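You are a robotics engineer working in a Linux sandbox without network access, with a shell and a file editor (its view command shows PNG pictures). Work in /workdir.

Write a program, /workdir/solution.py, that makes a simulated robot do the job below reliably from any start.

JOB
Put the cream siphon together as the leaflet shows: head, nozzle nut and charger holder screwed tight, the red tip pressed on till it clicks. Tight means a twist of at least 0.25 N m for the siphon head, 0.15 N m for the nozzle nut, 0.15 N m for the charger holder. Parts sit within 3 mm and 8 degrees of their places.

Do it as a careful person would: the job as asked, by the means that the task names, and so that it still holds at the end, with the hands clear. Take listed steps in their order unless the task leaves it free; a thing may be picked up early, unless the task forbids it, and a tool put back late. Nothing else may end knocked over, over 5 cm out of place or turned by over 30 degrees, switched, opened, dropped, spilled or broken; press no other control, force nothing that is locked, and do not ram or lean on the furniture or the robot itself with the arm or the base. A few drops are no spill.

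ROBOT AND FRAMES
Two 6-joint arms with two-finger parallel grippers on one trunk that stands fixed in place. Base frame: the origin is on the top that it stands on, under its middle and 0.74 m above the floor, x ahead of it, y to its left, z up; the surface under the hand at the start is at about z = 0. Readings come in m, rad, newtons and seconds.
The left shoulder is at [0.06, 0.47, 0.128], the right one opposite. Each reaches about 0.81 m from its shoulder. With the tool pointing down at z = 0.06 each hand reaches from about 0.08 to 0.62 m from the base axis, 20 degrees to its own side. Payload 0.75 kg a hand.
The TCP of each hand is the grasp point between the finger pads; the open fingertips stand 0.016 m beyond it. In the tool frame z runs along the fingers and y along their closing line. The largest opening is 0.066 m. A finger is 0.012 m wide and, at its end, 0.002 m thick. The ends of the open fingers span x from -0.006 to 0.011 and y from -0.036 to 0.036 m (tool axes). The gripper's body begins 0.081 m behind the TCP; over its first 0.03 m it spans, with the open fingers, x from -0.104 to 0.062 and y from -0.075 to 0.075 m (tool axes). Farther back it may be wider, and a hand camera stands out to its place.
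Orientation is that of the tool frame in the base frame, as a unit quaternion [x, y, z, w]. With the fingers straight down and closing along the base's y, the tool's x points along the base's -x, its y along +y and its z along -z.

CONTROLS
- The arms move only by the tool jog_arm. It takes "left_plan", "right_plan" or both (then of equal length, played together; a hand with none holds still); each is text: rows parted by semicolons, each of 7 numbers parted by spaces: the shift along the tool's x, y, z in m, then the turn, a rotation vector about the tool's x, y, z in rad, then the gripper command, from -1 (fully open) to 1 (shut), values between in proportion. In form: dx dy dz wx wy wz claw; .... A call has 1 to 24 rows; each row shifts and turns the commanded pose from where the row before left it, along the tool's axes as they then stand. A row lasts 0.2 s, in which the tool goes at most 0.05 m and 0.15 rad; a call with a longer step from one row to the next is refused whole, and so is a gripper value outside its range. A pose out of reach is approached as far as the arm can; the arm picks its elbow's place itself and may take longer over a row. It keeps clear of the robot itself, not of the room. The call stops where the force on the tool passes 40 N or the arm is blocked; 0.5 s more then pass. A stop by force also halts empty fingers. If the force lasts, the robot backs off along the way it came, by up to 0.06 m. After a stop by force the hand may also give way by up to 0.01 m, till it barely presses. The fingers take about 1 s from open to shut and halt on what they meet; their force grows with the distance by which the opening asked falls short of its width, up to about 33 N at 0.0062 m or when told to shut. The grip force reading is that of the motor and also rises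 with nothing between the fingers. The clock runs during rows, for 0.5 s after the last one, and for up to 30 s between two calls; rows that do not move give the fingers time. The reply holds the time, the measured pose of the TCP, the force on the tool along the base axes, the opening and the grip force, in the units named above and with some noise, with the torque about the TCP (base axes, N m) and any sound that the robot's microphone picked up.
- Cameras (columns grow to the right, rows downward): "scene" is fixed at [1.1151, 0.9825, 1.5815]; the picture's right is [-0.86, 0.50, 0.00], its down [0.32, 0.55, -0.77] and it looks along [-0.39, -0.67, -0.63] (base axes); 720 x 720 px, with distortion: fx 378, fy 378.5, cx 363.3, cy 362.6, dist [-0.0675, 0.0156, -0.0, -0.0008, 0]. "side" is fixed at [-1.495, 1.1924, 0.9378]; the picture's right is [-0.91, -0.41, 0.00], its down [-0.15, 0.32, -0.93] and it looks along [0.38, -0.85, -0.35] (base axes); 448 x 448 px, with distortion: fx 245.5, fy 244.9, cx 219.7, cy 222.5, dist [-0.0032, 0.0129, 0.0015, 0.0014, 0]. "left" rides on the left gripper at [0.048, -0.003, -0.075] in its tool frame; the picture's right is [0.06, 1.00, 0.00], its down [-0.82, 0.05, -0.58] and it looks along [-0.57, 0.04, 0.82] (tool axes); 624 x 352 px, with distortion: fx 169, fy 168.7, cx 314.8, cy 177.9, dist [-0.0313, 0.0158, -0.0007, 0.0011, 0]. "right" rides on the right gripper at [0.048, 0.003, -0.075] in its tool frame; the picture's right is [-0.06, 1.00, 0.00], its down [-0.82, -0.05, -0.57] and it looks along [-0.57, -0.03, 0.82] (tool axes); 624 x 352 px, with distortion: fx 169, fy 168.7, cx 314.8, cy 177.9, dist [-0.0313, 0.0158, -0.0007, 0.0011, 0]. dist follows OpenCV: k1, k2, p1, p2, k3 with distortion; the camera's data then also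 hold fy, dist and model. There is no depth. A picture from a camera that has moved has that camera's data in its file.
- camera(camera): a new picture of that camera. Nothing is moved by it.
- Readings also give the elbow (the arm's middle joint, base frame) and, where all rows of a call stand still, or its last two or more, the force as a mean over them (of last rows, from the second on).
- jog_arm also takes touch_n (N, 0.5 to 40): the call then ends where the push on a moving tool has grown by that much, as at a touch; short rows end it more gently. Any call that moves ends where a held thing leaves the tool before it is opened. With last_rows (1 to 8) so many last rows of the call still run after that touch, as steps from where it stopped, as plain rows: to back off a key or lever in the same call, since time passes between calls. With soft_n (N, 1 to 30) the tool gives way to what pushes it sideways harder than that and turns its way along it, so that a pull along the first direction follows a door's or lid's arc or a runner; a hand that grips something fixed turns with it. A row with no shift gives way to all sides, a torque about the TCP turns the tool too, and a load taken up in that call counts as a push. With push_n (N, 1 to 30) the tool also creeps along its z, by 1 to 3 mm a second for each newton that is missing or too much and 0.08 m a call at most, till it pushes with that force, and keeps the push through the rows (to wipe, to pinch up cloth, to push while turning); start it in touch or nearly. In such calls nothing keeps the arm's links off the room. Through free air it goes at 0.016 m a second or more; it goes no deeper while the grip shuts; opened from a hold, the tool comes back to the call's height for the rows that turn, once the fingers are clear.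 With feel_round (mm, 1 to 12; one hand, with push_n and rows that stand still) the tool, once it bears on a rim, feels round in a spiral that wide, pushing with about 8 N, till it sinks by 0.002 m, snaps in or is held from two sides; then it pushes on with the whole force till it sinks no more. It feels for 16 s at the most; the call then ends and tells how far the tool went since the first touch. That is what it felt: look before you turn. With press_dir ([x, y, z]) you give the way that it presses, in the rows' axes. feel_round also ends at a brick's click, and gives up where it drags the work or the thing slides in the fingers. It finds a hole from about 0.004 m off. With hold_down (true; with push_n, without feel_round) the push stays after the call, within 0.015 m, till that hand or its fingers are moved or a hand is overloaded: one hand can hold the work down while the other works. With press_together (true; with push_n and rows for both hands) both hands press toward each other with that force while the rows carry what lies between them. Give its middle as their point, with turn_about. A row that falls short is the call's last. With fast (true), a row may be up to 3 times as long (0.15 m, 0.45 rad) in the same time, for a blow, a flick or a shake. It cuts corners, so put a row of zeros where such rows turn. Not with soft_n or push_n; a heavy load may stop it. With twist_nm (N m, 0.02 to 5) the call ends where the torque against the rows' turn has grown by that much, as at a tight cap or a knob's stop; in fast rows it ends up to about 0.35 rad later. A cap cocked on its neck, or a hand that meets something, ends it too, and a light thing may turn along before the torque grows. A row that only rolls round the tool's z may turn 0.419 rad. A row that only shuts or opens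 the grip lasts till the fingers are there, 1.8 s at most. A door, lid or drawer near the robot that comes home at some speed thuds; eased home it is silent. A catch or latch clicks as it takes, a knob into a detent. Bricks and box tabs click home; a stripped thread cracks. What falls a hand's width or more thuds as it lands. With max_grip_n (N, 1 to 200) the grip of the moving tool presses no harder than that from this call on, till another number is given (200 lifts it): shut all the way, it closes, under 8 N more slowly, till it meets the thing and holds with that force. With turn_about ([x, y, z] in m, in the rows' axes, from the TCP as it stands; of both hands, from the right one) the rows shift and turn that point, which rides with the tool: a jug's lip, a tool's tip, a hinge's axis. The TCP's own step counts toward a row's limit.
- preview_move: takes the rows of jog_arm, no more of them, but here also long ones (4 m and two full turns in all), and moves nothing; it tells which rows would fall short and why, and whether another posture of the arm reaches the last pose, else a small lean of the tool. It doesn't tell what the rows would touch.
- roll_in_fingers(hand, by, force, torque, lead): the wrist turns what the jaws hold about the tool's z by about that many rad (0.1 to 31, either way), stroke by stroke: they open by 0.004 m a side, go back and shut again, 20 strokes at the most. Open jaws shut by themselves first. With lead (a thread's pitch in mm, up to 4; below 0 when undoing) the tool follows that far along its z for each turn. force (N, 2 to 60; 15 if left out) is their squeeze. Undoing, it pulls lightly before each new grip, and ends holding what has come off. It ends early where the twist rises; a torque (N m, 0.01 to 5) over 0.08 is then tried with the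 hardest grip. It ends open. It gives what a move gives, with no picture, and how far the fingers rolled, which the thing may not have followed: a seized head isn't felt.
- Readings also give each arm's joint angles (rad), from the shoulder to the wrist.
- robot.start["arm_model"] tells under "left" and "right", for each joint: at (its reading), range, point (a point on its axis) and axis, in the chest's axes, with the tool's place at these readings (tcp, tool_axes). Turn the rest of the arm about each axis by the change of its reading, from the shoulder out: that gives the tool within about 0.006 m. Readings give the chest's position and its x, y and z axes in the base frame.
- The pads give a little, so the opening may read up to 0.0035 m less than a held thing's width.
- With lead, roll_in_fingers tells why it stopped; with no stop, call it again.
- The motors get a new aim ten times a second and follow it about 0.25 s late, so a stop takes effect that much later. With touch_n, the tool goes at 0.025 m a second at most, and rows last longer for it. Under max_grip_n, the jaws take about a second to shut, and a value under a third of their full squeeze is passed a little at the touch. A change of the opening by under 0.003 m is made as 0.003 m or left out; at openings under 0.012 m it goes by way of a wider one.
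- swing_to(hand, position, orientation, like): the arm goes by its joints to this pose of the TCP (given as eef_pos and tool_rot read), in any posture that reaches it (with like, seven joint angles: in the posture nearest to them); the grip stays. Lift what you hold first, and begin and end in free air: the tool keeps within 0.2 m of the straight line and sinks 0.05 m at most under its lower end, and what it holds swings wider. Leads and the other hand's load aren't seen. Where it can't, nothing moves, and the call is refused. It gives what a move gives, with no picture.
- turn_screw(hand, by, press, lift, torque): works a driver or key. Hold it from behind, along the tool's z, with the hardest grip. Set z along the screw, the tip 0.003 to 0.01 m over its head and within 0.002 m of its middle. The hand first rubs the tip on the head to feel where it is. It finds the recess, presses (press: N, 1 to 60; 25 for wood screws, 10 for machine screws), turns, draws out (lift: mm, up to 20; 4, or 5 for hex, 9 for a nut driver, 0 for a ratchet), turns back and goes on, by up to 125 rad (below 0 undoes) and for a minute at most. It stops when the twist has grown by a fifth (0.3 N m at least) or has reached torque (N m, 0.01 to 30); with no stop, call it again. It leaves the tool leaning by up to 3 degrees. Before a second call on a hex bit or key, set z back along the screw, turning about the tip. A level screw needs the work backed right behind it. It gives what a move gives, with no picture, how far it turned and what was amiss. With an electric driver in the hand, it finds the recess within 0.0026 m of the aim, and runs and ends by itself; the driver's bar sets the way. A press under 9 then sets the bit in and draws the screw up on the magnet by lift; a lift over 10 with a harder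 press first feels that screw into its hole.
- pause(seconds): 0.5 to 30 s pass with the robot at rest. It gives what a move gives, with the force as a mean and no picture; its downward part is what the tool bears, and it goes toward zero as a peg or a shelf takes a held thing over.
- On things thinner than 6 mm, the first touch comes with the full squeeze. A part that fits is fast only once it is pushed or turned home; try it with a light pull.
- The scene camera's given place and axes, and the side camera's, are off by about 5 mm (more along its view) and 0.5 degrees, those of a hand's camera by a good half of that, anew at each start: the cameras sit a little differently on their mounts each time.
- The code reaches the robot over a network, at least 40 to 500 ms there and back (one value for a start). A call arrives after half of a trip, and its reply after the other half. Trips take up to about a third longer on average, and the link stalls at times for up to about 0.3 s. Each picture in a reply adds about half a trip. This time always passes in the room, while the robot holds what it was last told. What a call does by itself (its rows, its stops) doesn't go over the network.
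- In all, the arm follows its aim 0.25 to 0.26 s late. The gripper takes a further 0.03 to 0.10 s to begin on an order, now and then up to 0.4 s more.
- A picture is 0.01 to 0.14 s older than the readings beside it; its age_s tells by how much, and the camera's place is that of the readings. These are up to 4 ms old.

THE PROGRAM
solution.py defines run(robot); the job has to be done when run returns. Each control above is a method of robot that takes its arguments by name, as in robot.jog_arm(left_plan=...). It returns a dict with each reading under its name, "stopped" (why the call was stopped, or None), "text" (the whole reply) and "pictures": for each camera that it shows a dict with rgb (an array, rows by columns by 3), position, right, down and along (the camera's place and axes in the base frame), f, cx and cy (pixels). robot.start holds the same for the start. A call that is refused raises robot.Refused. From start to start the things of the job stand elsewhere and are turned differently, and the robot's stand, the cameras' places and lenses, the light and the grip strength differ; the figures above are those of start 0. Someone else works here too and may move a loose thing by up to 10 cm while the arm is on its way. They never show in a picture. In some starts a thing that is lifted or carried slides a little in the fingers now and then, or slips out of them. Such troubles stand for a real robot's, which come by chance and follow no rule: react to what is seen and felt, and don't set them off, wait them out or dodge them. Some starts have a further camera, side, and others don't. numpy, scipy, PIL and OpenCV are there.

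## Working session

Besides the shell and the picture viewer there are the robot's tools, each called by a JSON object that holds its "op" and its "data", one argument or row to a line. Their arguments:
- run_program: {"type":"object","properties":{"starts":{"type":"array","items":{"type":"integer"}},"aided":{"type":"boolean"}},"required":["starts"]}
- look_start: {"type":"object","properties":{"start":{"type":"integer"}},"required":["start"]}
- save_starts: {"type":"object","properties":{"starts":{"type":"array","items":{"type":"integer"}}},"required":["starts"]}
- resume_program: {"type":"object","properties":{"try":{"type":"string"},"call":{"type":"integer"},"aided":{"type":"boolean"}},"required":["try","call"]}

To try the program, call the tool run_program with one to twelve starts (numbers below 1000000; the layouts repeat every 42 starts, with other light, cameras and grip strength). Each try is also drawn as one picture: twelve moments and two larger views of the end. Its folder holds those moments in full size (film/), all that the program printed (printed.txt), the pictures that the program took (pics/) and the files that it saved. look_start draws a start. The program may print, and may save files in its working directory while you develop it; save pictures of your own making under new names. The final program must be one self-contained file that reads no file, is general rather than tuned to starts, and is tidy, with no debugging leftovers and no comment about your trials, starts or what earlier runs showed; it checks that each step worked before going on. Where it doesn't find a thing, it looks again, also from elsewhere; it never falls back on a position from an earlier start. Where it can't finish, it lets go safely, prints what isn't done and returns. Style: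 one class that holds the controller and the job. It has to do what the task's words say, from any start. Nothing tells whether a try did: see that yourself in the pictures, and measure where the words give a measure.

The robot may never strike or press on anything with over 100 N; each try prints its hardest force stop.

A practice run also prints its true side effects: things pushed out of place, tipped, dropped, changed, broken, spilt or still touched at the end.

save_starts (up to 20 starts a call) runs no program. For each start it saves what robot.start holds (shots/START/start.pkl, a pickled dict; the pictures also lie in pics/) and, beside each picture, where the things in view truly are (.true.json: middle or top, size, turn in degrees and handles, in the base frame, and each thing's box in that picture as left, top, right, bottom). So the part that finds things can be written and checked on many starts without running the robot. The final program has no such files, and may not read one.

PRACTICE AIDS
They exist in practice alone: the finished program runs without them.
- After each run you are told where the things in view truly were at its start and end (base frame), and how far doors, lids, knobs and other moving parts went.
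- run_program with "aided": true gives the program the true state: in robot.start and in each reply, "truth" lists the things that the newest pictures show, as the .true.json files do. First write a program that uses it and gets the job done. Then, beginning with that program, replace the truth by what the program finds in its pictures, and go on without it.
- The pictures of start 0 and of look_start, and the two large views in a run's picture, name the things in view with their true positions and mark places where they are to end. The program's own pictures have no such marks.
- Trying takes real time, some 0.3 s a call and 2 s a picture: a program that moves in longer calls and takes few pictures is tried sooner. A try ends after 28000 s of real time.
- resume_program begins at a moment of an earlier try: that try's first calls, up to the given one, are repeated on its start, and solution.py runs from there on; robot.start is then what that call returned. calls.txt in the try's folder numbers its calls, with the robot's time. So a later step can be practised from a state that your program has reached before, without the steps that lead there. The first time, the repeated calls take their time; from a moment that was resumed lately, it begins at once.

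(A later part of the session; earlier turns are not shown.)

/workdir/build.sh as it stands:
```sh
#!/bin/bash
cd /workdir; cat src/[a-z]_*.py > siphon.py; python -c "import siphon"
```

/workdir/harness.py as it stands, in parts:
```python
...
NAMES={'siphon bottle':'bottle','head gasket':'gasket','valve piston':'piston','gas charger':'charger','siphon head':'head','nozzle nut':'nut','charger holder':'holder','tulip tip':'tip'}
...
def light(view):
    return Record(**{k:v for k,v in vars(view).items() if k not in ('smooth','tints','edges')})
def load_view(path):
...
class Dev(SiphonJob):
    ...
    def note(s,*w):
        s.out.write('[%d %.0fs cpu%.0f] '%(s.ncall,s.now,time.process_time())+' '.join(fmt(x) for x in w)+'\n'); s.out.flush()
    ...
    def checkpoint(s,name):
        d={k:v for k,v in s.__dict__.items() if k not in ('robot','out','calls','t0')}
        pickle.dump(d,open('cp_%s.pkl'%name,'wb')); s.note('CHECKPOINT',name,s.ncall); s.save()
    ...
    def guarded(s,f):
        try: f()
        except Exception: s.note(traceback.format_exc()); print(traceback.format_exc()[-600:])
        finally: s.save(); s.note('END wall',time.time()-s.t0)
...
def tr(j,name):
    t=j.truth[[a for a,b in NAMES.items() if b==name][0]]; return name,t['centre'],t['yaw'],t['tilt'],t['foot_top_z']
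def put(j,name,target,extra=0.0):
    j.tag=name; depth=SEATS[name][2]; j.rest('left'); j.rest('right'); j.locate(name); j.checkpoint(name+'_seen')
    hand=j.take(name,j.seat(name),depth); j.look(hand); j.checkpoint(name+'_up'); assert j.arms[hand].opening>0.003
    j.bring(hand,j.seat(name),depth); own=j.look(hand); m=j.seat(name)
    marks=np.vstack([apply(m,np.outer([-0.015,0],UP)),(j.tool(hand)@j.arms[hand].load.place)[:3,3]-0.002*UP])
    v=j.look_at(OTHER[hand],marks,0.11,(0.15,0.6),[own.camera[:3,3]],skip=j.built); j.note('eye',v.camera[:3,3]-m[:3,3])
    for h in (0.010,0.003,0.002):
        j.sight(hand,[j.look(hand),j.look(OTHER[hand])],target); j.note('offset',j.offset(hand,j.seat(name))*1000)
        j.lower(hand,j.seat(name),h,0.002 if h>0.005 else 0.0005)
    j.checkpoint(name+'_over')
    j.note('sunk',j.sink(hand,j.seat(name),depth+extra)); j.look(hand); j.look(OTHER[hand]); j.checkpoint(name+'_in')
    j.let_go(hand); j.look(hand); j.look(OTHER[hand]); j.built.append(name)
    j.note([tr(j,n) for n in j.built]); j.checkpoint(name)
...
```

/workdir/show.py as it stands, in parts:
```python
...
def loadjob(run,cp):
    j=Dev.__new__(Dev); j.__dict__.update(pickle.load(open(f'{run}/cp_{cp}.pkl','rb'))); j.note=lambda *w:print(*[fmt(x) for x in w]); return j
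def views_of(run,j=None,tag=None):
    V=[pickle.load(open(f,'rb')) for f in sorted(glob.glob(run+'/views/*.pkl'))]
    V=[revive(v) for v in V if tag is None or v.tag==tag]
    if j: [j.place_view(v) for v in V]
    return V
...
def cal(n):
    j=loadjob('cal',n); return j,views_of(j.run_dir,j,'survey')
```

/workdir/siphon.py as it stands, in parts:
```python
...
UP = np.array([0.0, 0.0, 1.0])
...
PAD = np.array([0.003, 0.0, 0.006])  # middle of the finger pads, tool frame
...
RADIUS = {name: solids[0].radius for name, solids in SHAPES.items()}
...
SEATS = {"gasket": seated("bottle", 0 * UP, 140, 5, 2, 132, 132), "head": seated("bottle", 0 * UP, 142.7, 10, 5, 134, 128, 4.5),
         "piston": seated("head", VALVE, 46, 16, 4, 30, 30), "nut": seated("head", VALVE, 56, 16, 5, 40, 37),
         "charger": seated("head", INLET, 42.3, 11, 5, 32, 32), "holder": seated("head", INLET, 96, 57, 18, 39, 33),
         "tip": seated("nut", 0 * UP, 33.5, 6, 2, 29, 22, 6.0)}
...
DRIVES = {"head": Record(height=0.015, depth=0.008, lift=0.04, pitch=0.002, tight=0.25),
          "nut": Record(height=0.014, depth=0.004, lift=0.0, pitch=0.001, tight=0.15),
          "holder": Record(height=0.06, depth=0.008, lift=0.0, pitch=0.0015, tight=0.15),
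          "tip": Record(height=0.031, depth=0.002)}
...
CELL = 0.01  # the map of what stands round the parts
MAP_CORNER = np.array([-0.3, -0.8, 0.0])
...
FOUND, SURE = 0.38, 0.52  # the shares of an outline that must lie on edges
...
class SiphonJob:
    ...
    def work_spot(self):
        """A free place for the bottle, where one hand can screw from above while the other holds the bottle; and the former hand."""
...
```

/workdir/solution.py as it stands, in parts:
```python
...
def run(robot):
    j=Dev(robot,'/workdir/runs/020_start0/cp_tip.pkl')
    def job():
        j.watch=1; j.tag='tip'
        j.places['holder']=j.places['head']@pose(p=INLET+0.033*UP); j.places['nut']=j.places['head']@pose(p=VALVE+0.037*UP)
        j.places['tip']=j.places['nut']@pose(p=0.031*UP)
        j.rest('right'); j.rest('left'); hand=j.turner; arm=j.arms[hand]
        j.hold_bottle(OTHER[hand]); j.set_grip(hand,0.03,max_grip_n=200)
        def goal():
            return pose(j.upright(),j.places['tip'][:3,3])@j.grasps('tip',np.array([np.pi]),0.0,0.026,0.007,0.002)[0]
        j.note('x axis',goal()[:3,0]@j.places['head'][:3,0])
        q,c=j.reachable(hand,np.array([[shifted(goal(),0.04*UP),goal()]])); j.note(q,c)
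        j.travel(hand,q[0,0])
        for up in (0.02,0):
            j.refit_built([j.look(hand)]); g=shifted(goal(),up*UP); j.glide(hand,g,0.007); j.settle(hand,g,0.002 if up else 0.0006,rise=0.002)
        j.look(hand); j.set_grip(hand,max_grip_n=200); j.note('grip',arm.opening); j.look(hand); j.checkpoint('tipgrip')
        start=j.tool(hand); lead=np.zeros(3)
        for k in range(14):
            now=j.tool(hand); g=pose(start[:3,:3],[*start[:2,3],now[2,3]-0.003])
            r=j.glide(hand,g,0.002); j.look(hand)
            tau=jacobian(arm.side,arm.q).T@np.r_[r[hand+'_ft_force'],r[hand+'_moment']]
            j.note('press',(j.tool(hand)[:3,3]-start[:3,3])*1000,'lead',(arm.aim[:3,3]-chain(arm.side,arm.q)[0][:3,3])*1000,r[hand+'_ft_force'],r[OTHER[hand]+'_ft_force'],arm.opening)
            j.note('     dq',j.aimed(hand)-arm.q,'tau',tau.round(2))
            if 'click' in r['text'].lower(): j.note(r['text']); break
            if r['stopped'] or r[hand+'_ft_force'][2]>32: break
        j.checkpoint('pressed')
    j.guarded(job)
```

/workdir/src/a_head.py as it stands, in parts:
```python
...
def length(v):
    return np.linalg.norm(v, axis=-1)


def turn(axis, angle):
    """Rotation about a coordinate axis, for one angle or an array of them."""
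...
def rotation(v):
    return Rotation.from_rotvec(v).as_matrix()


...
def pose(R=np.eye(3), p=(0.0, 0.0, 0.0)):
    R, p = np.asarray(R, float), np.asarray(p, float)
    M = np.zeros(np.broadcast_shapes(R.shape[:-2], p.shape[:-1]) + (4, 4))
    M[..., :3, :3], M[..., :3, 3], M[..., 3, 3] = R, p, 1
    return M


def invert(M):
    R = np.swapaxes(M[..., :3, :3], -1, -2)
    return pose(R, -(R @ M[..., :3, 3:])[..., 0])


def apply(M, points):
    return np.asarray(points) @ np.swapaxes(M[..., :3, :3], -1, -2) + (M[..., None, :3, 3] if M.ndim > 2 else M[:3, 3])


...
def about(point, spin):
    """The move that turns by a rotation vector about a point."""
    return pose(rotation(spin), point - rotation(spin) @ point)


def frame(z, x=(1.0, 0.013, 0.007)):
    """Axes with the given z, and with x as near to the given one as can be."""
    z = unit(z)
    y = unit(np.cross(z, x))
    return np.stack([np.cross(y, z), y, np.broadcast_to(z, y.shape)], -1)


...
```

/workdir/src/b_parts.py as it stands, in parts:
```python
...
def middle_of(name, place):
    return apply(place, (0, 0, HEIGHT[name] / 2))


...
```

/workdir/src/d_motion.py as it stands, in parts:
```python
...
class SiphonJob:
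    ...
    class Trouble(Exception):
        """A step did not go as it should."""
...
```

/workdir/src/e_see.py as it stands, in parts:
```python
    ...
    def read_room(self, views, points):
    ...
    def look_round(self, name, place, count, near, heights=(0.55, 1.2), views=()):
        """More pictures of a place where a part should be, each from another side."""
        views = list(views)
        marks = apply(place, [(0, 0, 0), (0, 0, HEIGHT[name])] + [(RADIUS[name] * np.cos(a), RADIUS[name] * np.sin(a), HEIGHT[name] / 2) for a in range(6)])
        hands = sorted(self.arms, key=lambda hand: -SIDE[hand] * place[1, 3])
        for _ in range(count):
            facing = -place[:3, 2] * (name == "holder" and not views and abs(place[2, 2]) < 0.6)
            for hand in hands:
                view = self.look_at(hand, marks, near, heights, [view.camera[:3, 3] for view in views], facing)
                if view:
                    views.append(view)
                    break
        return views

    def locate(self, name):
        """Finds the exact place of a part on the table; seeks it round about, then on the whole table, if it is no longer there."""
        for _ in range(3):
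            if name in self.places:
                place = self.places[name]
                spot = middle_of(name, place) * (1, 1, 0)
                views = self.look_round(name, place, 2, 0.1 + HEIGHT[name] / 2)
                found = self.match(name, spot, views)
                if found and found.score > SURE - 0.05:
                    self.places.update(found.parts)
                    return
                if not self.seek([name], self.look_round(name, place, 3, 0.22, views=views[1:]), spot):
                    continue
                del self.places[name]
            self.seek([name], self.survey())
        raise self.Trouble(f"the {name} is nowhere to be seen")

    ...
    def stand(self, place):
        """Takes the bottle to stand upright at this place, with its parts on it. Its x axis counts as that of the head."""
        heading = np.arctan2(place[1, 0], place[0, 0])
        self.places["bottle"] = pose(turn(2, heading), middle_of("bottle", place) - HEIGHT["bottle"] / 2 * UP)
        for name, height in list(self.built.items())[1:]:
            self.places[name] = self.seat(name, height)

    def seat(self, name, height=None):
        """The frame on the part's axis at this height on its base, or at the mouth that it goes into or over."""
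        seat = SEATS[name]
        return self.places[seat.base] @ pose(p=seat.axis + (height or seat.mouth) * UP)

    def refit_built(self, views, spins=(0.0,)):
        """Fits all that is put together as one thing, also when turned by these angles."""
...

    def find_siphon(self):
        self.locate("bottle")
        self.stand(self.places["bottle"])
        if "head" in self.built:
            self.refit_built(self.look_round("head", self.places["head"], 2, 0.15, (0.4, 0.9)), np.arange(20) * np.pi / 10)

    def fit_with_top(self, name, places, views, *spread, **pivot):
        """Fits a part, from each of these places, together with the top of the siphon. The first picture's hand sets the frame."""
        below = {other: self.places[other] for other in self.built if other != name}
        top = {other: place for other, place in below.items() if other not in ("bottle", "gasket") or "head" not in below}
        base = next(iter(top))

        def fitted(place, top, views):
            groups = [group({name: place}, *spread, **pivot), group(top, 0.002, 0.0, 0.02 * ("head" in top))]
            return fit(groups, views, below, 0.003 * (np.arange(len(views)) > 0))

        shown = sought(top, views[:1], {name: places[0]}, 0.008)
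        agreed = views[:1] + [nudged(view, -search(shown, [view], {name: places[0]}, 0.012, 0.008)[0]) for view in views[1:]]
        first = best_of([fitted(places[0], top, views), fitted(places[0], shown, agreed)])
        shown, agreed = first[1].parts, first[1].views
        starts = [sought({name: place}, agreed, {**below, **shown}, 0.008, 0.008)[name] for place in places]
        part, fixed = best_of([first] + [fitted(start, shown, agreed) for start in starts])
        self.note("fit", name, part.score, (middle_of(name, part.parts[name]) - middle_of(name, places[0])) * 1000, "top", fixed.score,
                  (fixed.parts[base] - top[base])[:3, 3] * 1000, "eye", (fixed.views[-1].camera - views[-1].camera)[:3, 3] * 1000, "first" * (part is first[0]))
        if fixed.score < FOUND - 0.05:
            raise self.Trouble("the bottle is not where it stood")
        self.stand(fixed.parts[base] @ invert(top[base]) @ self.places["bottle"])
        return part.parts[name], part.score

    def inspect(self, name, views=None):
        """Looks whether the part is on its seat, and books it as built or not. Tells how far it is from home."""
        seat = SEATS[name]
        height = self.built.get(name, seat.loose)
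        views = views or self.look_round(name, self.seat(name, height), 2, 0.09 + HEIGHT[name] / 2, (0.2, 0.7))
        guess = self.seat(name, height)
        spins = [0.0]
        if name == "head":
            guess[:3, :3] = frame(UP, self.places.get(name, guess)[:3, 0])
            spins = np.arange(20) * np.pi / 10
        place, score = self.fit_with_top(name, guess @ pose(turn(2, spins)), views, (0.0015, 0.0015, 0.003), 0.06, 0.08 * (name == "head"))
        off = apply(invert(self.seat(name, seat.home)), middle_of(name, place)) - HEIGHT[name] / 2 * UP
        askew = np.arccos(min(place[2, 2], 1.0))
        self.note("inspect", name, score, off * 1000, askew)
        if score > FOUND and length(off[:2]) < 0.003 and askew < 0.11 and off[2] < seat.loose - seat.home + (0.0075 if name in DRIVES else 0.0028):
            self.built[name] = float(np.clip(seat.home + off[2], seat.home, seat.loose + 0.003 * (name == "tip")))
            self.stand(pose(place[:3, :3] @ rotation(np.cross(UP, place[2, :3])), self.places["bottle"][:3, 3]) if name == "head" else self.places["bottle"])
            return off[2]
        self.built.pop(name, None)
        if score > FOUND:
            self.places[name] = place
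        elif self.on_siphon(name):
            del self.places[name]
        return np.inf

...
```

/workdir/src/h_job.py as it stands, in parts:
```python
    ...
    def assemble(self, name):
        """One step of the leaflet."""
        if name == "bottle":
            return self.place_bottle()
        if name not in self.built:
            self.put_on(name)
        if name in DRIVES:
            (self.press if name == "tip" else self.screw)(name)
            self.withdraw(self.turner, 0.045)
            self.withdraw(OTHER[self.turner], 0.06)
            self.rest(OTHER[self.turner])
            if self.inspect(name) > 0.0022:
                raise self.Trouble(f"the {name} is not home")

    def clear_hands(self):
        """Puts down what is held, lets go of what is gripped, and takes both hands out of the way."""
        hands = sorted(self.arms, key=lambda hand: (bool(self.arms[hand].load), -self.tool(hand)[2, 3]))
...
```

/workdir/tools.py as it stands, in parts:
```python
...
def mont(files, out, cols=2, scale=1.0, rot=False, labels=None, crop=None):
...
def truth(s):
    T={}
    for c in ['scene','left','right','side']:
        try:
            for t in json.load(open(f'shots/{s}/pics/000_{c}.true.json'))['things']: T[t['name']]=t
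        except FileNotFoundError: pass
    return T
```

```bash
cd /workdir && cat > ed.py <<'E'
def sub(path, old, new, count=1):
    s=open(path).read(); assert old in s, (path, old[:60]); open(path,'w').write(s.replace(old,new,count))
def between(path, a, b, new):
    s=open(path).read(); i=s.index(a); k=s.index(b,i) if b else len(s); open(path,'w').write(s[:i]+new+s[k:])
E
python - <<'E'
from ed import *
between('src/e_see.py','    def find_siphon','    def fit_with_top','''    def find_siphon(self):
        spins = np.arange(20 if "head" in self.built else 1) * np.pi / 10
        for lost in ("bottle" not in self.places, True):
            if lost:
                self.locate("bottle")
            self.stand(self.places["bottle"])
            with suppress(self.Trouble):
                return self.refit_built(self.look_round("bottle", self.places["bottle"], 2, 0.19, (0.5, 0.9)), spins)
        raise self.Trouble("the bottle is not seen standing")

''')
sub('src/e_see.py','''            self.stand(pose(place[:3, :3] @ rotation(np.cross(UP, place[2, :3])), self.places["bottle"][:3, 3]) if name == "head" else self.places["bottle"])
''','''            self.stand(pose(frame(UP, (place if name == "head" else self.places["bottle"])[:3, 0]), self.places["bottle"][:3, 3]))
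''')
sub('src/e_see.py','''        for _ in range(3):
            if name in self.places:''','''        for needed in (SURE - 0.05, FOUND + 0.03, FOUND):
            if name in self.places:''')
sub('src/e_see.py','found.score > SURE - 0.05:','found.score > needed:')
sub('src/h_job.py','''is not home")
''','''is not home")
        self.built[name] = SEATS[name].home
        self.stand(self.places["bottle"])
''')
sub('harness.py',"('smooth','tints','edges')","('smooth','tints','edges','maps')")
sub('harness.py',"    return v\ndef truth_place","    v.maps={}\n    return v\ndef truth_place")
between('harness.py','def put(j',None,'''class Job(Dev):
    watch=0
    def achieve(s,name):
        s.tag=name; s.step=name; s.checkpoint('before_'+name); done=super().achieve(name)
        s.note('DONE' if done else 'FAILED',name,*( [tr(s,n) for n in {'bottle',name}] if s.truth else [])); return done
    def clear_hands(s):
        import sys
        if sys.exc_info()[0] is not None: return      # a slip in the code: stop here
        super().clear_hands()
    def inspect(s,name,views=None):
        r=super().inspect(name,views)
        if s.truth: s.note('   truth',tr(s,name),tr(s,'bottle'))
        return r
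    def hold_and_hover(s,name,roll):
        s.checkpoint('on_'+name); super().hold_and_hover(name,roll)
    def go_on(s):
        steps=['bottle',*SEATS]; steps=steps[steps.index(s.step):]
        while steps and s.achieve(steps[0]): steps.pop(0)
        print('left',steps)
''')
sub('harness.py',"    t=j.truth[[a for a,b in NAMES.items() if b==name][0]]; return name,t['centre'],t['yaw'],t['tilt'],t['foot_top_z']","    t=j.truth.get([a for a,b in NAMES.items() if b==name][0]); return t and (name,t['centre'],t['yaw'],t['tilt'],t['foot_top_z'])")
E
./build.sh; cat > t24.py <<'E'
from show import *
np.set_printoptions(precision=1)
order=['bottle',*SEATS]
j=loadjob('runs/020_start0','tip')
for run in sorted(glob.glob('runs/0[012]*_start0')):
    if not glob.glob(run+'/views/*.pkl') or run<'runs/008': continue
    V=views_of(run)
    for a,b in zip(V,V[1:]):
        if b.n==a.n+1 and a.hand!=b.hand and a.tag in SEATS and hasattr(a,'places'):
            name=a.tag; j.places=dict(a.places); j.built={n:(SEATS[n].home if n in SEATS else 0) for n in order[:order.index(name)]}
            P=j.places
            j.stand(P['head']@pose(p=-0.128*UP) if 'head' in j.built else P['bottle'])
            t=time.process_time(); print(run[5:8],a.n,end=' ')
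            try:
                if getattr(a,'held',None):
                    tool=invert(a.hands[0][0]); pl=invert(tool)@a.held[name]
                    j.fit_with_top(name,[tool @ about(PAD, (0, angle, 0)) @ pl for angle in (0, -0.15, 0.15, -0.35, 0.35)],[a,b],0.0015,0.05,0.05*(name=='head'),pivot=apply(tool,PAD))
                else: j.inspect(name,[a,b])
            except j.Trouble as e: print('TROUBLE',e)
print(time.process_time()-t)
E
python t24.py 2>&1 | cut -c1-170
```

```text
012 156 fit gasket 0.4018 [-1.1 -0.2  0.4] top 0.6966 [-0.5  0.   0.9] eye [-0.6 -2.   1.3] first
inspect gasket 0.4018 [-0.2 -0.6 -0.5] 0.08979
012 157 fit gasket 0.3805 [-0.7  1.8 -0.3] top 0.6881 [0.  1.8 0.2] eye [ 0.5  1.6 -0.7] first
inspect gasket 0.3805 [-0.4 -0.6 -0.5] 0.1085
012 167 fit gasket 0.3428 [-1.1 -0.2 -0.1] top 0.6184 [-0.3 -0.1  0.5] eye [ 0.5  1.9 -0.8] first
inspect gasket 0.3428 [-0.5 -0.7 -0.6] 0.08999
012 178 fit gasket 0.3449 [-1.5  0.4 -0.9] top 0.6041 [0.1 0.1 0.5] eye [0.7 2.4 0.1] first
inspect gasket 0.3449 [-1.3 -1.  -1.4] 0.1161
012 184 fit gasket 0.7081 [-0.8 -0.1  3.5] top 0.6414 [-0.6 -0.3  0.1] eye [0.1 2.2 0.3] 
inspect gasket 0.7081 [-0.2 -0.   3.3] 0.008573
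012 188 fit gasket 0.7854 [-0.6 -0.4 -0. ] top 0.6997 [ 0.3 -0.3 -0. ] eye [1.1 2.2 0.2] first
inspect gasket 0.7854 [-0.5 -0.6 -0. ] 0.006398
012 208 fit head 0.3242 [-5.2 -0.9 -4. ] top 0.7691 [-0.6 -2.   1.3] eye [-1.5 -0.7  1. ] 
inspect head 0.3242 [-3.8 -2.7  0.7] 0.07579
012 209 fit head 0.3357 [-3.5 -0.2 -5.7] top 0.7561 [ 0.7 -1.7  0.1] eye [ 1.2  0.2 -0.9] 
inspect head 0.3357 [-3.8 -2.3  0.2] 0.03605
012 219 fit head 0.3502 [ 5.4 -2.1  3.1] top 0.7039 [ 0.5 -0.5 -2.4] eye [ 0.3  0.9 -3.5] 
inspect head 0.3502 [ 4.4  2.7 11.5] 0.04002
012 223 fit head 0.3214 [ 0.1 -2.2  2.6] top 0.7842 [ 0.3 -0.9  6.5] eye [0.3 0.6 4.8] 
inspect head 0.3214 [ 0.8 -1.   2. ] 0.04365
012 232 fit head 0.5907 [-0.2 -0.3 -0.6] top 0.7337 [-0.6 -0.3  0.9] eye [ 0.2  0.9 -0.4] 
inspect head 0.5907 [0.3 0.3 4.5] 0.00565
012 236 fit head 0.6373 [-0.8  0.4 -0.8] top 0.7216 [-1.1 -0.2  0.8] eye [-0.1  0.6 -0.2] first
inspect head 0.6373 [-0.3  0.6  4.4] 0.01388
016 368 fit piston 0.5376 [-5.   1.5 -2.3] top 0.6586 [-2.5 -1.3 -3.3] eye [-0.8 -1.  -2.8] 
inspect piston 0.5376 [-3.3  2.   0.9] 0.03925
016 369 fit piston 0.7147 [-1.  -0.9 -9.9] top 0.6519 [-1.8 -0.4 -0.5] eye [0.7 0.9 2.9] 
inspect piston 0.7147 [ 0.9  0.1 -9.4] 0.02612
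016 374 fit piston 0.5697 [-1.7  2.8 -2.6] top 0.6566 [ 1.3 -1.2  0.2] eye [0.9 0.6 2.2] 
inspect piston 0.5697 [-4.3  3.3 -2.9] 0.03533
016 380 fit piston 0.6 [-1.3  1.9 -9.8] top 0.6484 [-0.4 -0.4  0.2] eye [0.6 0.9 2.3] 
inspect piston 0.6 [ -1.6   1.8 -10. ] 0.0484
016 393 fit piston 0.6558 [-1.2 -0.8  0. ] top 0.634 [-0.6 -1.2 -0.5] eye [0.9 0.5 1.8] first
inspect piston 0.6558 [-0.7  0.   0.5] 0.08345
016 397 fit piston 0.6327 [-1.2  0.1  0. ] top 0.6502 [-0.8 -0.9  0.1] eye [0.8 0.8 2.6] first
inspect piston 0.6327 [-0.7  0.4 -0.1] 0.08305
018 435 fit nut 0.4118 [-0.1 -1.4  3.6] top 0.5575 [-0.5 -0.9 -0.8] eye [ 2.   2.1 -0.1] 
inspect nut 0.4118 [ 0.6 -0.7  7.3] 0.0989
018 436 fit nut 0.4113 [-1.3 -1.5  3.3] top 0.5307 [-2.5 -0.2 -1. ] eye [-2.1  0.9  0.1] 
inspect nut 0.4113 [ 1.6 -1.1  7.3] 0.01118
018 441 fit nut 0.4454 [-0.8 -0.3  4.9] top 0.5641 [-0.4 -0.4 -0.3] eye [-1.6 -2.8  0.3] 
inspect nut 0.4454 [-0.4 -0.3  8.1] 0.01888
018 445 fit nut 0.447 [-0.6  0.8 -2.1] top 0.5788 [-0.2  0.4  0.2] eye [-1.5 -2.1  0.3] 
inspect nut 0.447 [-0.6  0.1  0.7] 0.03674
018 460 fit nut 0.6125 [-0.2  0.9  6.6] top 0.5479 [-0.6  0.6  0.2] eye [-1.4 -2.3  0.2] 
inspect nut 0.6125 [0.3 0.3 9.4] 0.04349
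018 464 fit nut 0.663 [-0.7  0.9  1.3] top 0.6252 [-0.3  0.2  0.5] eye [-1.1 -2.6  0.4] first
inspect nut 0.663 [-0.6  0.3  3.8] 0.07268
019 583 fit charger 0.7319 [-1.9 -1.4  0.8] top 0.6178 [-3.1 -3.  -1.1] eye [-0.1  0.3  0.5] first
019 584 fit charger 0.734 [-1.4 -1.4  0.5] top 0.6184 [-3.  -3.3 -1.6] eye [ 0.2 -0.2 -0.5] first
019 588 fit charger 0.7414 [0.2 0.3 0. ] top 0.6326 [-0.8 -0.2  0.5] eye [-0.2 -0.8 -0.8] first
019 599 fit charger 0.7491 [ 0.3  0.5 -0.3] top 0.6062 [-0.   0.5 -0.6] eye [ 0.1 -0.2 -0.5] first
019 616 fit charger 0.7367 [-0.2 -0.4 -0.4] top 0.6035 [-0.5 -0.1 -0.1] eye [-0.  -0.6 -1.1] first
019 620 fit charger 0.6896 [-0.2  1.1 -0.2] top 0.612 [-0.   0.7 -0.7] eye [ 0.4  0.6 -0.7] first
inspect charger 0.6896 [-0.3 -0.   0.5] 0.01279
019 662 fit holder 0.7556 [-0.1  0.2  1.3] top 0.6913 [0.8 0.9 0. ] eye [0.7 2.  1.4] first
019 663 fit holder 0.7598 [-0.8 -1.6 -0.5] top 0.6919 [-0.  -0.9 -1.3] eye [-0.8 -1.8 -1.3] first
019 666 fit holder 0.7033 [0.  0.1 0. ] top 0.6779 [-1.6  0.9  0.4] eye [-2.4 -0.5 -0.5] 
019 673 fit holder 0.6497 [-0.   0.   0.1] top 0.6531 [ 0.5 -0.9  0.4] eye [-2.2 -0.   0.4] first
019 689 fit holder 0.7281 [-0.2 -0.5 -0.1] top 0.6269 [ 0.1 -2.4  0.8] eye [-2.  -1.7 -0.6] first
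019 694 fit holder 0.8204 [ 1.4 -0.4  0.3] top 0.7014 [ 1.8 -1.3  0.6] eye [-0.7 -0.4  0.1] first
inspect holder 0.8204 [-0.8  0.2  5.7] 0.001718
020 791 fit tip 0.6817 [-0.8  4.9  0.7] top 0.6475 [ 0.3 -0.8 -0.7] eye [-1.1  4.9  1.2] first
020 792 fit tip 0.724 [-0.2 -0.4 -0.4] top 0.643 [ 1.4 -5.7 -2. ] eye [ 1.1 -5.  -1.2] 
020 796 fit tip 0.6844 [ 0.6 -2.3 -1.3] top 0.6101 [-0.1 -1.2 -1. ] eye [ 1.  -4.6 -1.6] first
020 807 fit tip 0.6328 [ 0.1 -1.8 -0.9] top 0.6072 [ 0.6  0.6 -1.5] eye [ 1.  -4.6 -2.1] first
020 817 fit tip 0.7113 [ 0.2 -0.2 -0.6] top 0.5924 [ 0.4  2.  -0.4] eye [ 0.7 -4.6 -1.9] first
020 821 fit tip 0.684 [1.6 2.2 2.8] top 0.5941 [ 0.8  2.  -0.3] eye [ 1.3 -3.7 -1.5] 
inspect tip 0.684 [ 0.6  1.  10.1] 0.04475
0.3697797180000002
```

```bash
cd /workdir && python - <<'E'
from ed import *
sub('src/e_see.py','''        if score > FOUND and length(off[:2]) < 0.003 and askew < 0.11 and off[2] < seat.loose - seat.home + (0.0075 if name in DRIVES else 0.0028):
''','''        square = length(off[:2]) < 0.0028 and askew < min(0.16, 0.0024 / RADIUS[name])
        if score > SURE - 0.04 and square and -0.003 < off[2] < seat.loose - seat.home + (0.0075 if name in DRIVES else 0.0028):
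''')
sub('src/e_see.py','''        if score > FOUND:
            self.places[name] = place
''','''        if score > SURE and off[2] > -0.003:
            self.places[name] = place
''')
E
./build.sh; cat > solution.py <<'E'
import sys; sys.path.insert(0,'/workdir')
from harness import *
def run(robot):
    j=Job(robot); j.tag='survey'; j.guarded(j.run)
E
cat > t25.py <<'E'
from show import *
import sys
maps=[]; np.set_printoptions(precision=2)
for n in sys.argv[2:]:
    j,V=cal(n); T=V[-1].truth; L=[]; j.note=lambda *w:L.append(w); j.places={}; j.built={'bottle':0}
    j.read_room(V,j.points); sp=j.work_spot(); print(n,[w for w in L if w[0]=='gap'],sp,length(sp[0]-j.places['bottle'][:3,3]).round(3))
    im=cv2.resize(cv2.applyColorMap(np.uint8(j.heights.clip(0,0.3)*850),cv2.COLORMAP_JET),None,fx=3,fy=3,interpolation=0)
    px=lambda p:np.int32(((np.array(p)[...,:2]-MAP_CORNER[:2])/CELL*3+1.5)[...,::-1])
    e=T['siphon leaflet']; c=apply(pose(turn(2,np.radians(e['yaw'])),e['centre']),np.array([(1,1,0),(1,-1,0),(-1,-1,0),(-1,1,0)])*e['size']/2); cv2.polylines(im,[px(c).copy()],True,(255,255,255))
    for k,P in j.places.items(): cv2.circle(im,tuple(px(middle_of(k,P))),3,(255,255,255))
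    cv2.circle(im,tuple(px(sp[0])),9,(0,255,0))
    maps.append(im[::-1,::-1][:300].copy())
    del j.note; pickle.dump(j.__dict__,open('cal/cp_f%s.pkl'%n,'wb'))
mont(maps,sys.argv[1],cols=4)
E
(python t25.py v/a.png 0 1 2 3 4 5 6 7 > /tmp/a.txt 2>&1 & python t25.py v/b.png 8 9 10 11 12 13 14 15 > /tmp/b.txt 2>&1; wait); cat /tmp/a.txt /tmp/b.txt
```

```text
0 [('gap', np.float64(0.0))] (array([ 0.21, -0.16,  0.01]), 'right') 0.22
1 [('gap', np.float64(0.002115585363093255))] (array([ 0.19, -0.09,  0.  ]), 'right') 0.257
2 [('gap', np.float64(0.00127492575258288))] (array([ 0.22, -0.09,  0.01]), 'right') 0.102
3 [('gap', np.float64(-0.0002958374409959604))] (array([ 0.25, -0.09,  0.01]), 'right') 0.129
4 [('gap', np.float64(-0.0005311117101009736))] (array([ 0.21, -0.07,  0.01]), 'right') 0.061
5 [('gap', np.float64(-0.001137626250509111))] (array([0.27, 0.09, 0.01]), 'left') 0.276
6 [('gap', np.float64(0.0008034030394848315))] (array([ 0.31, -0.09,  0.01]), 'right') 0.055
7 [('gap', np.float64(0.0016113800152840908))] (array([ 0.21, -0.16,  0.01]), 'right') 0.195
8 [('gap', np.float64(0.0))] (array([0.25, 0.09, 0.01]), 'left') 0.181
9 [('gap', np.float64(0.0005020730188523056))] (array([0.21, 0.08, 0.01]), 'left') 0.112
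10 [('gap', np.float64(-0.00014558878244545596))] (array([ 0.19, -0.07,  0.01]), 'right') 0.058
11 [('gap', np.float64(-0.0014784050315997908))] (array([ 0.16, -0.07,  0.01]), 'right') 0.175
12 [('gap', np.float64(-0.0002756411426186097))] (array([ 0.13, -0.12,  0.01]), 'right') 0.132
13 [('gap', np.float64(-0.0016150346340000569))] (array([ 0.19, -0.06,  0.01]), 'right') 0.209
14 [('gap', np.float64(-0.0006626669801097461))] (array([ 0.22, -0.09,  0.01]), 'right') 0.168
15 [('gap', np.float64(4.725621538132288e-05))] (array([ 0.25, -0.1 ,  0.01]), 'right') 0.231
```

View /workdir/v/b.png

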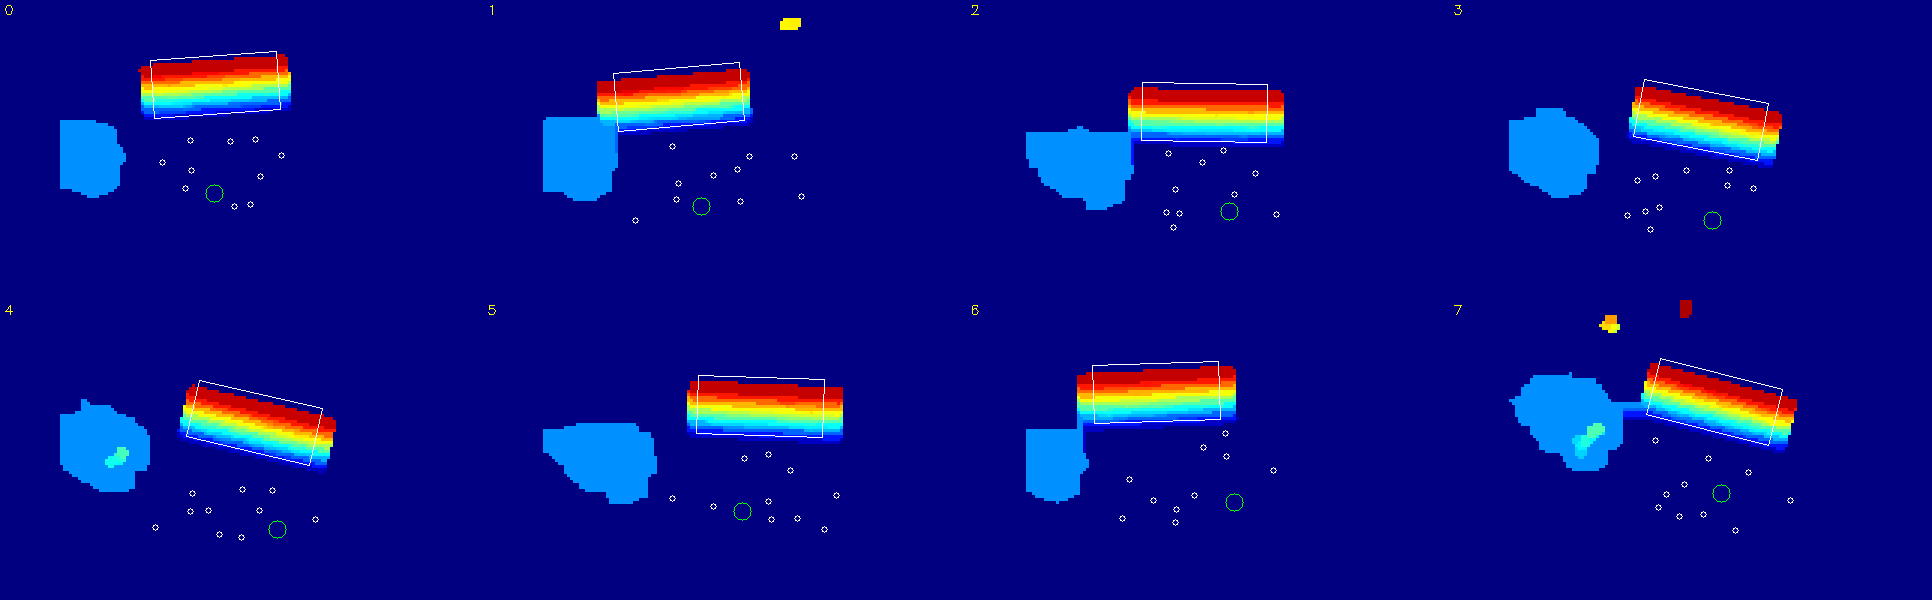

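{"op": "run_program", "data": {
  "starts": [1,2,3,4],
  "aided": true
}}

```text
start 1: the program ran to its end; ended at 1524 s after 962 calls; force stops 0; side effects: none; picture: runs/022_start1/film.png
truly, at the start (base frame, m): siphon bottle middle [0.384, 0.072, 0.08], turned -73.0 degrees; head gasket middle [0.178, 0.285, 0.011], turned -144.0 degrees; valve piston middle [0.209, 0.176, 0.023], turned -135.0 degrees; gas charger middle [0.517, -0.172, 0.042], turned 103.0 degrees; siphon head middle [0.227, 0.064, 0.033], turned -158.0 degrees; nozzle nut middle [0.293, 0.003, 0.021], turned 155.0 degrees; charger holder middle [0.357, -0.126, 0.023], turned 51.0 degrees; tulip tip middle [0.24, 0.187, 0.019], turned 103.0 degrees; siphon parts board middle [0.35, 0.045, 0.014], turned -82.0 degrees; siphon leaflet middle [0.606, 0.084, 0.133], turned -82.0 degrees; green staff t-shirt middle [0.354, 0.501, 0.04], its own corners (two of the hem, then the upper outer ends) [[0.431, 0.402, 0.002], [0.233, 0.501, 0.002], [0.241, 0.485, 0.019], [0.406, 0.509, 0.001]], the middle of its top edge [0.274, 0.547, 0.011], 14% lying open
truly, at the end (base frame, m): siphon bottle middle [0.174, -0.068, 0.07], turned -117.0 degrees; head gasket middle [0.175, -0.069, 0.138], turned 40.0 degrees; gas charger middle [0.517, -0.172, 0.042], turned 103.0 degrees; siphon head middle [0.183, -0.073, 0.151], turned 149.0 degrees; nozzle nut middle [0.188, -0.076, 0.182], turned 28.0 degrees; charger holder middle [0.357, -0.126, 0.023], turned 51.0 degrees; tulip tip middle [0.24, 0.187, 0.019], turned 103.0 degrees; green staff t-shirt middle [0.354, 0.501, 0.04], its own corners (two of the hem, then the upper outer ends) [[0.431, 0.402, 0.002],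 [0.233, 0.501, 0.002], [0.241, 0.485, 0.019], [0.406, 0.509, 0.001]], the middle of its top edge [0.274, 0.547, 0.011], 14% lying open
nut: the bottle is not where it stood
nut: the bottle is not where it stood
nut: the bottle is not where it stood
nut: the bottle is not where it stood
nut: the bottle is not where it stood
nut: the bottle is not where it stood
nut: the bottle is not where it stood
Not done: nut, charger, holder, tip

start 2: the program ran to its end; ended at 1245 s after 728 calls; force stops 0; side effects: none; picture: runs/022_start2/film.png
truly, at the start (base frame, m): siphon bottle middle [0.283, -0.013, 0.08], turned -62.0 degrees; head gasket middle [0.149, -0.022, 0.016], turned -52.0 degrees; valve piston middle [0.125, -0.119, 0.023], turned 52.0 degrees; gas charger middle [0.211, -0.162, 0.042], turned 150.0 degrees; siphon head middle [0.314, 0.164, 0.033], turned 117.0 degrees; charger holder middle [0.332, -0.196, 0.024], turned 43.0 degrees; tulip tip middle [0.091, -0.11, 0.019], turned -156.0 degrees; siphon parts board middle [0.234, -0.043, 0.014], turned -97.0 degrees; siphon leaflet middle [0.517, -0.065, 0.133], turned -99.0 degrees; green staff t-shirt middle [0.37, 0.395, 0.04], its own corners (two of the hem, then the upper outer ends) [[0.419, 0.279, 0.002], [0.255, 0.428, 0.002], [0.258, 0.41, 0.019], [0.423, 0.389, 0.001]], the middle of its top edge [0.307, 0.461, 0.011], 14% lying open
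truly, at the end (base frame, m): siphon bottle middle [0.213, -0.087, 0.08], turned 13.0 degrees; siphon head middle [0.211, -0.077, 0.161], turned -82.0 degrees; nozzle nut middle [0.211, -0.071, 0.192], turned 84.0 degrees; charger holder middle [0.215, -0.103, 0.207], turned -120.0 degrees; tulip tip middle [0.211, -0.072, 0.216], turned 115.0 degrees; green staff t-shirt middle [0.37, 0.395, 0.04], its own corners (two of the hem, then the upper outer ends) [[0.419, 0.279, 0.002], [0.255, 0.428, 0.002], [0.258, 0.41, 0.019], [0.423, 0.389, 0.001]], the middle of its top edge [0.307, 0.461, 0.011], 14% lying open
truly, parts that move: grounds drawer slides from 0 (shut) to 75 (open) mm: 0 at the start, 0 to 0 on the way, 0 at the end; label printer cover turns from 0 (shut) to 100 (open) degrees: -0 at the start, -0 to -0 on the way, -0 at the end; print key of the label printer slides from 0 (shut) to 3 (open) mm: -0 at the start, -0 to -0 on the way, -0 at the end
The siphon is put together.

start 3: the program ran to its end; ended at 1284 s after 767 calls; force stops 0; side effects: none; picture: runs/022_start3/film.png
truly, at the start (base frame, m): siphon bottle middle [0.376, -0.114, 0.08], turned 14.0 degrees; head gasket middle [0.183, 0.063, 0.016], turned -107.0 degrees; valve piston middle [0.119, -0.141, 0.023], turned -97.0 degrees; gas charger middle [0.253, -0.24, 0.042], turned 90.0 degrees; siphon head middle [0.395, 0.21, 0.033], turned -112.0 degrees; nozzle nut middle [0.177, -0.063, 0.021], turned -11.0 degrees; charger holder middle [0.34, -0.222, 0.023], turned -5.0 degrees; tulip tip middle [0.104, -0.21, 0.019], turned -112.0 degrees; siphon parts board middle [0.297, -0.016, 0.014], turned -107.0 degrees; siphon leaflet middle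 [0.562, -0.092, 0.133], turned -104.0 degrees
truly, at the end (base frame, m): siphon bottle middle [0.248, -0.091, 0.08], turned 26.0 degrees; siphon head middle [0.243, -0.1, 0.161], turned 62.0 degrees; nozzle nut middle [0.24, -0.105, 0.192], turned 81.0 degrees; charger holder middle [0.256, -0.077, 0.207], turned -88.0 degrees; tulip tip middle [0.24, -0.105, 0.216], turned -139.0 degrees; green staff t-shirt middle [0.462, 0.397, 0.04], its own corners (two of the hem, then the upper outer ends) [[0.499, 0.277, 0.002], [0.35, 0.441, 0.002], [0.352, 0.423, 0.019], [0.514, 0.387, 0.001]], the middle of its top edge [0.405, 0.469, 0.011], 14% lying open
The siphon is put together.

start 4: the program ran to its end; ended at 1728 s after 1181 calls; force stops 0; side effects: none; picture: runs/022_start4/film.png
truly, at the start (base frame, m): siphon bottle middle [0.264, -0.083, 0.08], turned -105.0 degrees; head gasket middle [0.411, 0.073, 0.016], turned -110.0 degrees; valve piston middle [0.163, 0.11, 0.023], turned 175.0 degrees; gas charger middle [0.225, -0.244, 0.042], turned 28.0 degrees; siphon head middle [0.346, 0.156, 0.033], turned -116.0 degrees; nozzle nut middle [0.128, -0.176, 0.022], turned -85.0 degrees; charger holder middle [0.386, -0.066, 0.024], turned -80.0 degrees; tulip tip middle [0.039, -0.175, 0.009], turned -36.0 degrees; siphon parts board middle [0.261, -0.024, 0.014], turned -101.0 degrees; siphon leaflet middle [0.526, -0.076, 0.133], turned -101.0 degrees; green staff t-shirt middle [0.406, 0.41, 0.04], its own corners (two of the hem, then the upper outer ends) [[0.449, 0.292, 0.002], [0.292, 0.448, 0.002], [0.294, 0.43, 0.019], [0.458, 0.402, 0.001]], the middle of its top edge [0.345, 0.478, 0.011], 14% lying open
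truly, at the end (base frame, m): siphon bottle middle [0.189, -0.044, 0.08], turned -63.0 degrees; head gasket middle [0.189, -0.043, 0.148], turned -116.0 degrees; siphon head middle [0.179, -0.041, 0.161], turned -19.0 degrees; nozzle nut middle [0.174, -0.039, 0.192], turned -96.0 degrees; charger holder middle [0.204, -0.049, 0.207], turned -87.0 degrees; tulip tip middle [0.174, -0.039, 0.217], turned 170.0 degrees; green staff t-shirt middle [0.406, 0.41, 0.04], its own corners (two of the hem, then the upper outer ends) [[0.449, 0.292, 0.002], [0.292, 0.448, 0.002], [0.294, 0.43, 0.019], [0.458, 0.402, 0.001]], the middle of its top edge [0.345, 0.478, 0.011], 14% lying open
truly, parts that move: label printer cover turns from 0 (shut) to 100 (open) degrees: -0 at the start, -0 to -0 on the way, -0 at the end; print key of the label printer slides from 0 (shut) to 3 (open) mm: -0 at the start, -0 to -0 on the way, -0 at the end
gasket: the gasket does not go onto its seat
nut: the bottle is not where it stood
nut: the bottle is not where it stood
nut: the bottle is not where it stood
nut: the bottle is not where it stood
The siphon is put together.
```

```bash
cd /workdir; cat > st.sh <<'E'
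#!/bin/bash
# st.sh run : short status of each try
for d in $(ls -d runs/$1_start* | sort -V); do echo "== $d $(grep -h 'DONE\|FAILED' $d/log.txt | awk '{printf "%s:%s%s ", $5, $2, ($4=="FAILED"?"(FAILED)":"")}') $(grep END $d/log.txt)"; grep -h "TROUBLE\|Error\|SOUND" $d/log.txt | cut -c1-150 | head -${2:-12}; done
E
chmod +x st.sh; ./st.sh 022
```

```text
== runs/022_start1 bottle:157s gasket:250s head:442s piston:560s nut:1524s(FAILED)  [962 1524s cpu70] END wall 4079
[524 753s cpu45] TROUBLE the bottle is not where it stood
[594 871s cpu48] TROUBLE the bottle is not where it stood
[688 1044s cpu55] TROUBLE the bottle is not where it stood
[751 1150s cpu58] TROUBLE the bottle is not where it stood
[770 1197s cpu60] TROUBLE the bottle is not where it stood
[885 1386s cpu67] TROUBLE the bottle is not where it stood
[954 1505s cpu70] TROUBLE the bottle is not where it stood
== runs/022_start2 bottle:164s gasket:235s head:470s piston:551s nut:793s charger:861s holder:1083s tip:1245s  [728 1245s cpu56] END wall 3174
[713 1206s cpu55] SOUND heard: snap
== runs/022_start3 bottle:163s gasket:258s head:476s piston:562s nut:810s charger:900s holder:1129s tip:1284s  [767 1284s cpu60] END wall 3294
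[754 1253s cpu60] SOUND heard: snap
== runs/022_start4 bottle:146s gasket:362s head:558s piston:626s nut:1323s charger:1378s holder:1593s tip:1728s  [1181 1728s cpu78] END wall 4334
[196 251s cpu23] TROUBLE the gasket does not go onto its seat
[582 804s cpu46] TROUBLE the bottle is not where it stood
[622 879s cpu50] TROUBLE the bottle is not where it stood
[740 1069s cpu57] TROUBLE the bottle is not where it stood
[799 1170s cpu60] TROUBLE the bottle is not where it stood
[1167 1699s cpu77] SOUND heard: snap
```

```bash
cd /workdir; grep -v "settle\|sink" runs/022_start1/log.txt | awk -F'[][ ]' '$2>=440 && $2<=600' | cut -c1-190 | head -70
```

```text
[442 635s cpu43] refit built 0.5883 [ 0.2254  0.3709 -0.5754] 0.01179
[445 638s cpu44] refit built 0.6199 [ 0.0706 -1.1505  1.8354] 0.02851
[448 642s cpu44] width bottle 0.0582
[454 654s cpu44] refit built 0.6072 [-0.9478 -1.5545 -1.0941] -0.009131
[456 655s cpu44] refit built 0.598 [0.0302 0.131  0.0077] -0.01059
[459 660s cpu44] width nut 0.0225
[461 666s cpu44] stroke -2.642 2.545 left 2.174 0.05722 0.01 [0.03 0.04]
[464 670s cpu44] refit built 0.6334 [ 0.3738 -0.1226  1.1384] 0.02861
[471 678s cpu44] width nut 0.0222
[473 684s cpu44] stroke -2.569 2.541 left 1.361 0.06045 0 [0.03 0.04 0.06]
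[476 689s cpu44] refit built 0.5875 [-0.0312 -0.1116 -0.2135] -0.03088
[478 692s cpu44] width nut 0.0222
[480 697s cpu44] stroke -2.592 2.545 left 0.5436 0.008917 -0.03 [0.03 0.04 0.06 0.06]
[483 702s cpu45] refit built 0.6142 [ 0.2451  0.6898 -0.0866] 0.02116
[485 704s cpu45] width nut 0.0225
[487 710s cpu45] STOPPED jog_arm stopped in row 20 (right hand): the torque grew by the amount asked; the commanded pose is now the measured one
[487 710s cpu45] stroke -2.609 1.833 left -0.1634 -0.03921 0.14 [0.03 0.04 0.06 0.06 0.01]
[489 712s cpu45]    tighten 1.923 0.09422 0.05
[490 714s cpu45]    tighten 2.035 0.06382 0.01
[491 715s cpu45]    tighten 2.155 0.1538 -0.08
[492 716s cpu45]    tighten 2.234 0.1738 -0.08
[493 717s cpu45]    tighten 2.313 0.1855 -0.1
[494 718s cpu45]    tighten 2.398 0.1739 -0.15
[495 719s cpu45]    tighten 2.477 0.1945 -0.14
[496 720s cpu45]    tighten 2.553 0.1745 -0.12
[497 721s cpu45]    tighten 2.635 0.2021 -0.17
[498 722s cpu45]    tighten 2.714 0.1609 -0.14
[499 723s cpu45]    tighten 2.796 0.1526 -0.17
[500 724s cpu45]    tighten 2.873 0.1052 -0.14
[503 728s cpu45] refit built 0.6257 [0.1156 0.9474 0.073 ] -0.03887
[505 731s cpu45] width nut 0.0222
[507 734s cpu45] STOPPED jog_arm stopped in row 5 (right hand): the torque grew by the amount asked; the commanded pose is now the measured one
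[507 734s cpu45] stroke -2.58 -1.815 left -0.1218 -0.08994 0.05 [0.03 0.04 0.06 0.06 0.01]
[509 736s cpu45]    tighten -1.721 0.2328 -0.14
[510 737s cpu45]    tighten -1.646 0.2119 -0.12
[511 738s cpu45]    tighten -1.562 0.1385 -0.07
[512 739s cpu45]    tighten -1.44 0.1597 -0.09
[513 740s cpu45]    tighten -1.353 0.0413 -0.01
[514 742s cpu45]    tighten -1.23 0.02209 -0.06
[515 743s cpu45]    tighten -1.119 0.1411 -0.06
[516 744s cpu45]    tighten -0.998 0.05125 0.05
[517 746s cpu45] STOPPED jog_arm stopped in row 3 (right hand): the held thing left the tool; the commanded pose is now the measured one
[517 746s cpu45]    tighten -0.871 -0.04924 -0.03
[518 747s cpu45]    tighten -0.764 -0.04701 0.05
[519 748s cpu45]    tighten -0.642 -0.01032 -0.01
[520 749s cpu45]    tighten -0.522 -0.008189 -0.01
[521 750s cpu45]    tighten -0.405 -0.001922 0.06
[524 753s cpu45] refit built 0.3584 [-6.6983  3.6895 -1.8427] -0.006066
[524 753s cpu45] TROUBLE the bottle is not where it stood
[537 783s cpu46] refit built 0.63 [-0.6266  9.9787 -1.3791] 0.00313
[542 799s cpu47] fit nut 0.6586 [-0.596   0.9152  0.3097] top 0.6494 [-1.1049  0.224  -0.7379] eye [ 0.3334 -0.8388  0.5688] first
[542 799s cpu47] inspect nut 0.6586 [-0.0164 -0.0147  1.0476] 0.02533
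[542 799s cpu47]    truth ('nut', [0.194, -0.101, 0.182], 31.0, 0, [0.165, 0.199]) ('bottle', [0.181, -0.091, 0.07], -124.0, 0, [0.0, 0.14])
[542 799s cpu47] CHECKPOINT on_nut 542
[543 803s cpu47] hold 0.8164 2 [ 1.29  0.44  2.26 -0.06 -1.08  0.05]
[546 809s cpu47] refit built 0.6099 [0.9366 2.5262 0.3825] -0.01008
[548 811s cpu47] refit built 0.6281 [ 0.2319 -0.7598  1.8344] 0.01212
[551 816s cpu47] width bottle 0.0582
[557 827s cpu47] refit built 0.6168 [-0.5495 -1.4469 -0.8928] 0.01347
[559 828s cpu48] refit built 0.5877 [-0.0203 -0.0389  0.2506] 0.001728
[561 831s cpu48] width nut 0.0222
[563 835s cpu48] STOPPED jog_arm stopped in row 5 (right hand): the torque grew by the amount asked; the commanded pose is now the measured one
[563 835s cpu48] stroke -2.581 -1.827 left 0.9276 -0.07814 0.11 [-0.01  0.04]
[565 837s cpu48]    tighten -1.745 0.2383 -0.2
[566 838s cpu48]    tighten -1.667 0.3156 -0.23
[568 840s cpu48]    tighten -1.588 0.2765 -0.28
[569 841s cpu48]    tighten -1.51 0.2654 -0.28
[570 842s cpu48]    tighten -1.419 0.1352 -0.09
[571 843s cpu48]    tighten -1.295 0.1042 -0.08
[572 844s cpu48]    tighten -1.178 0.07516 -0.09
```

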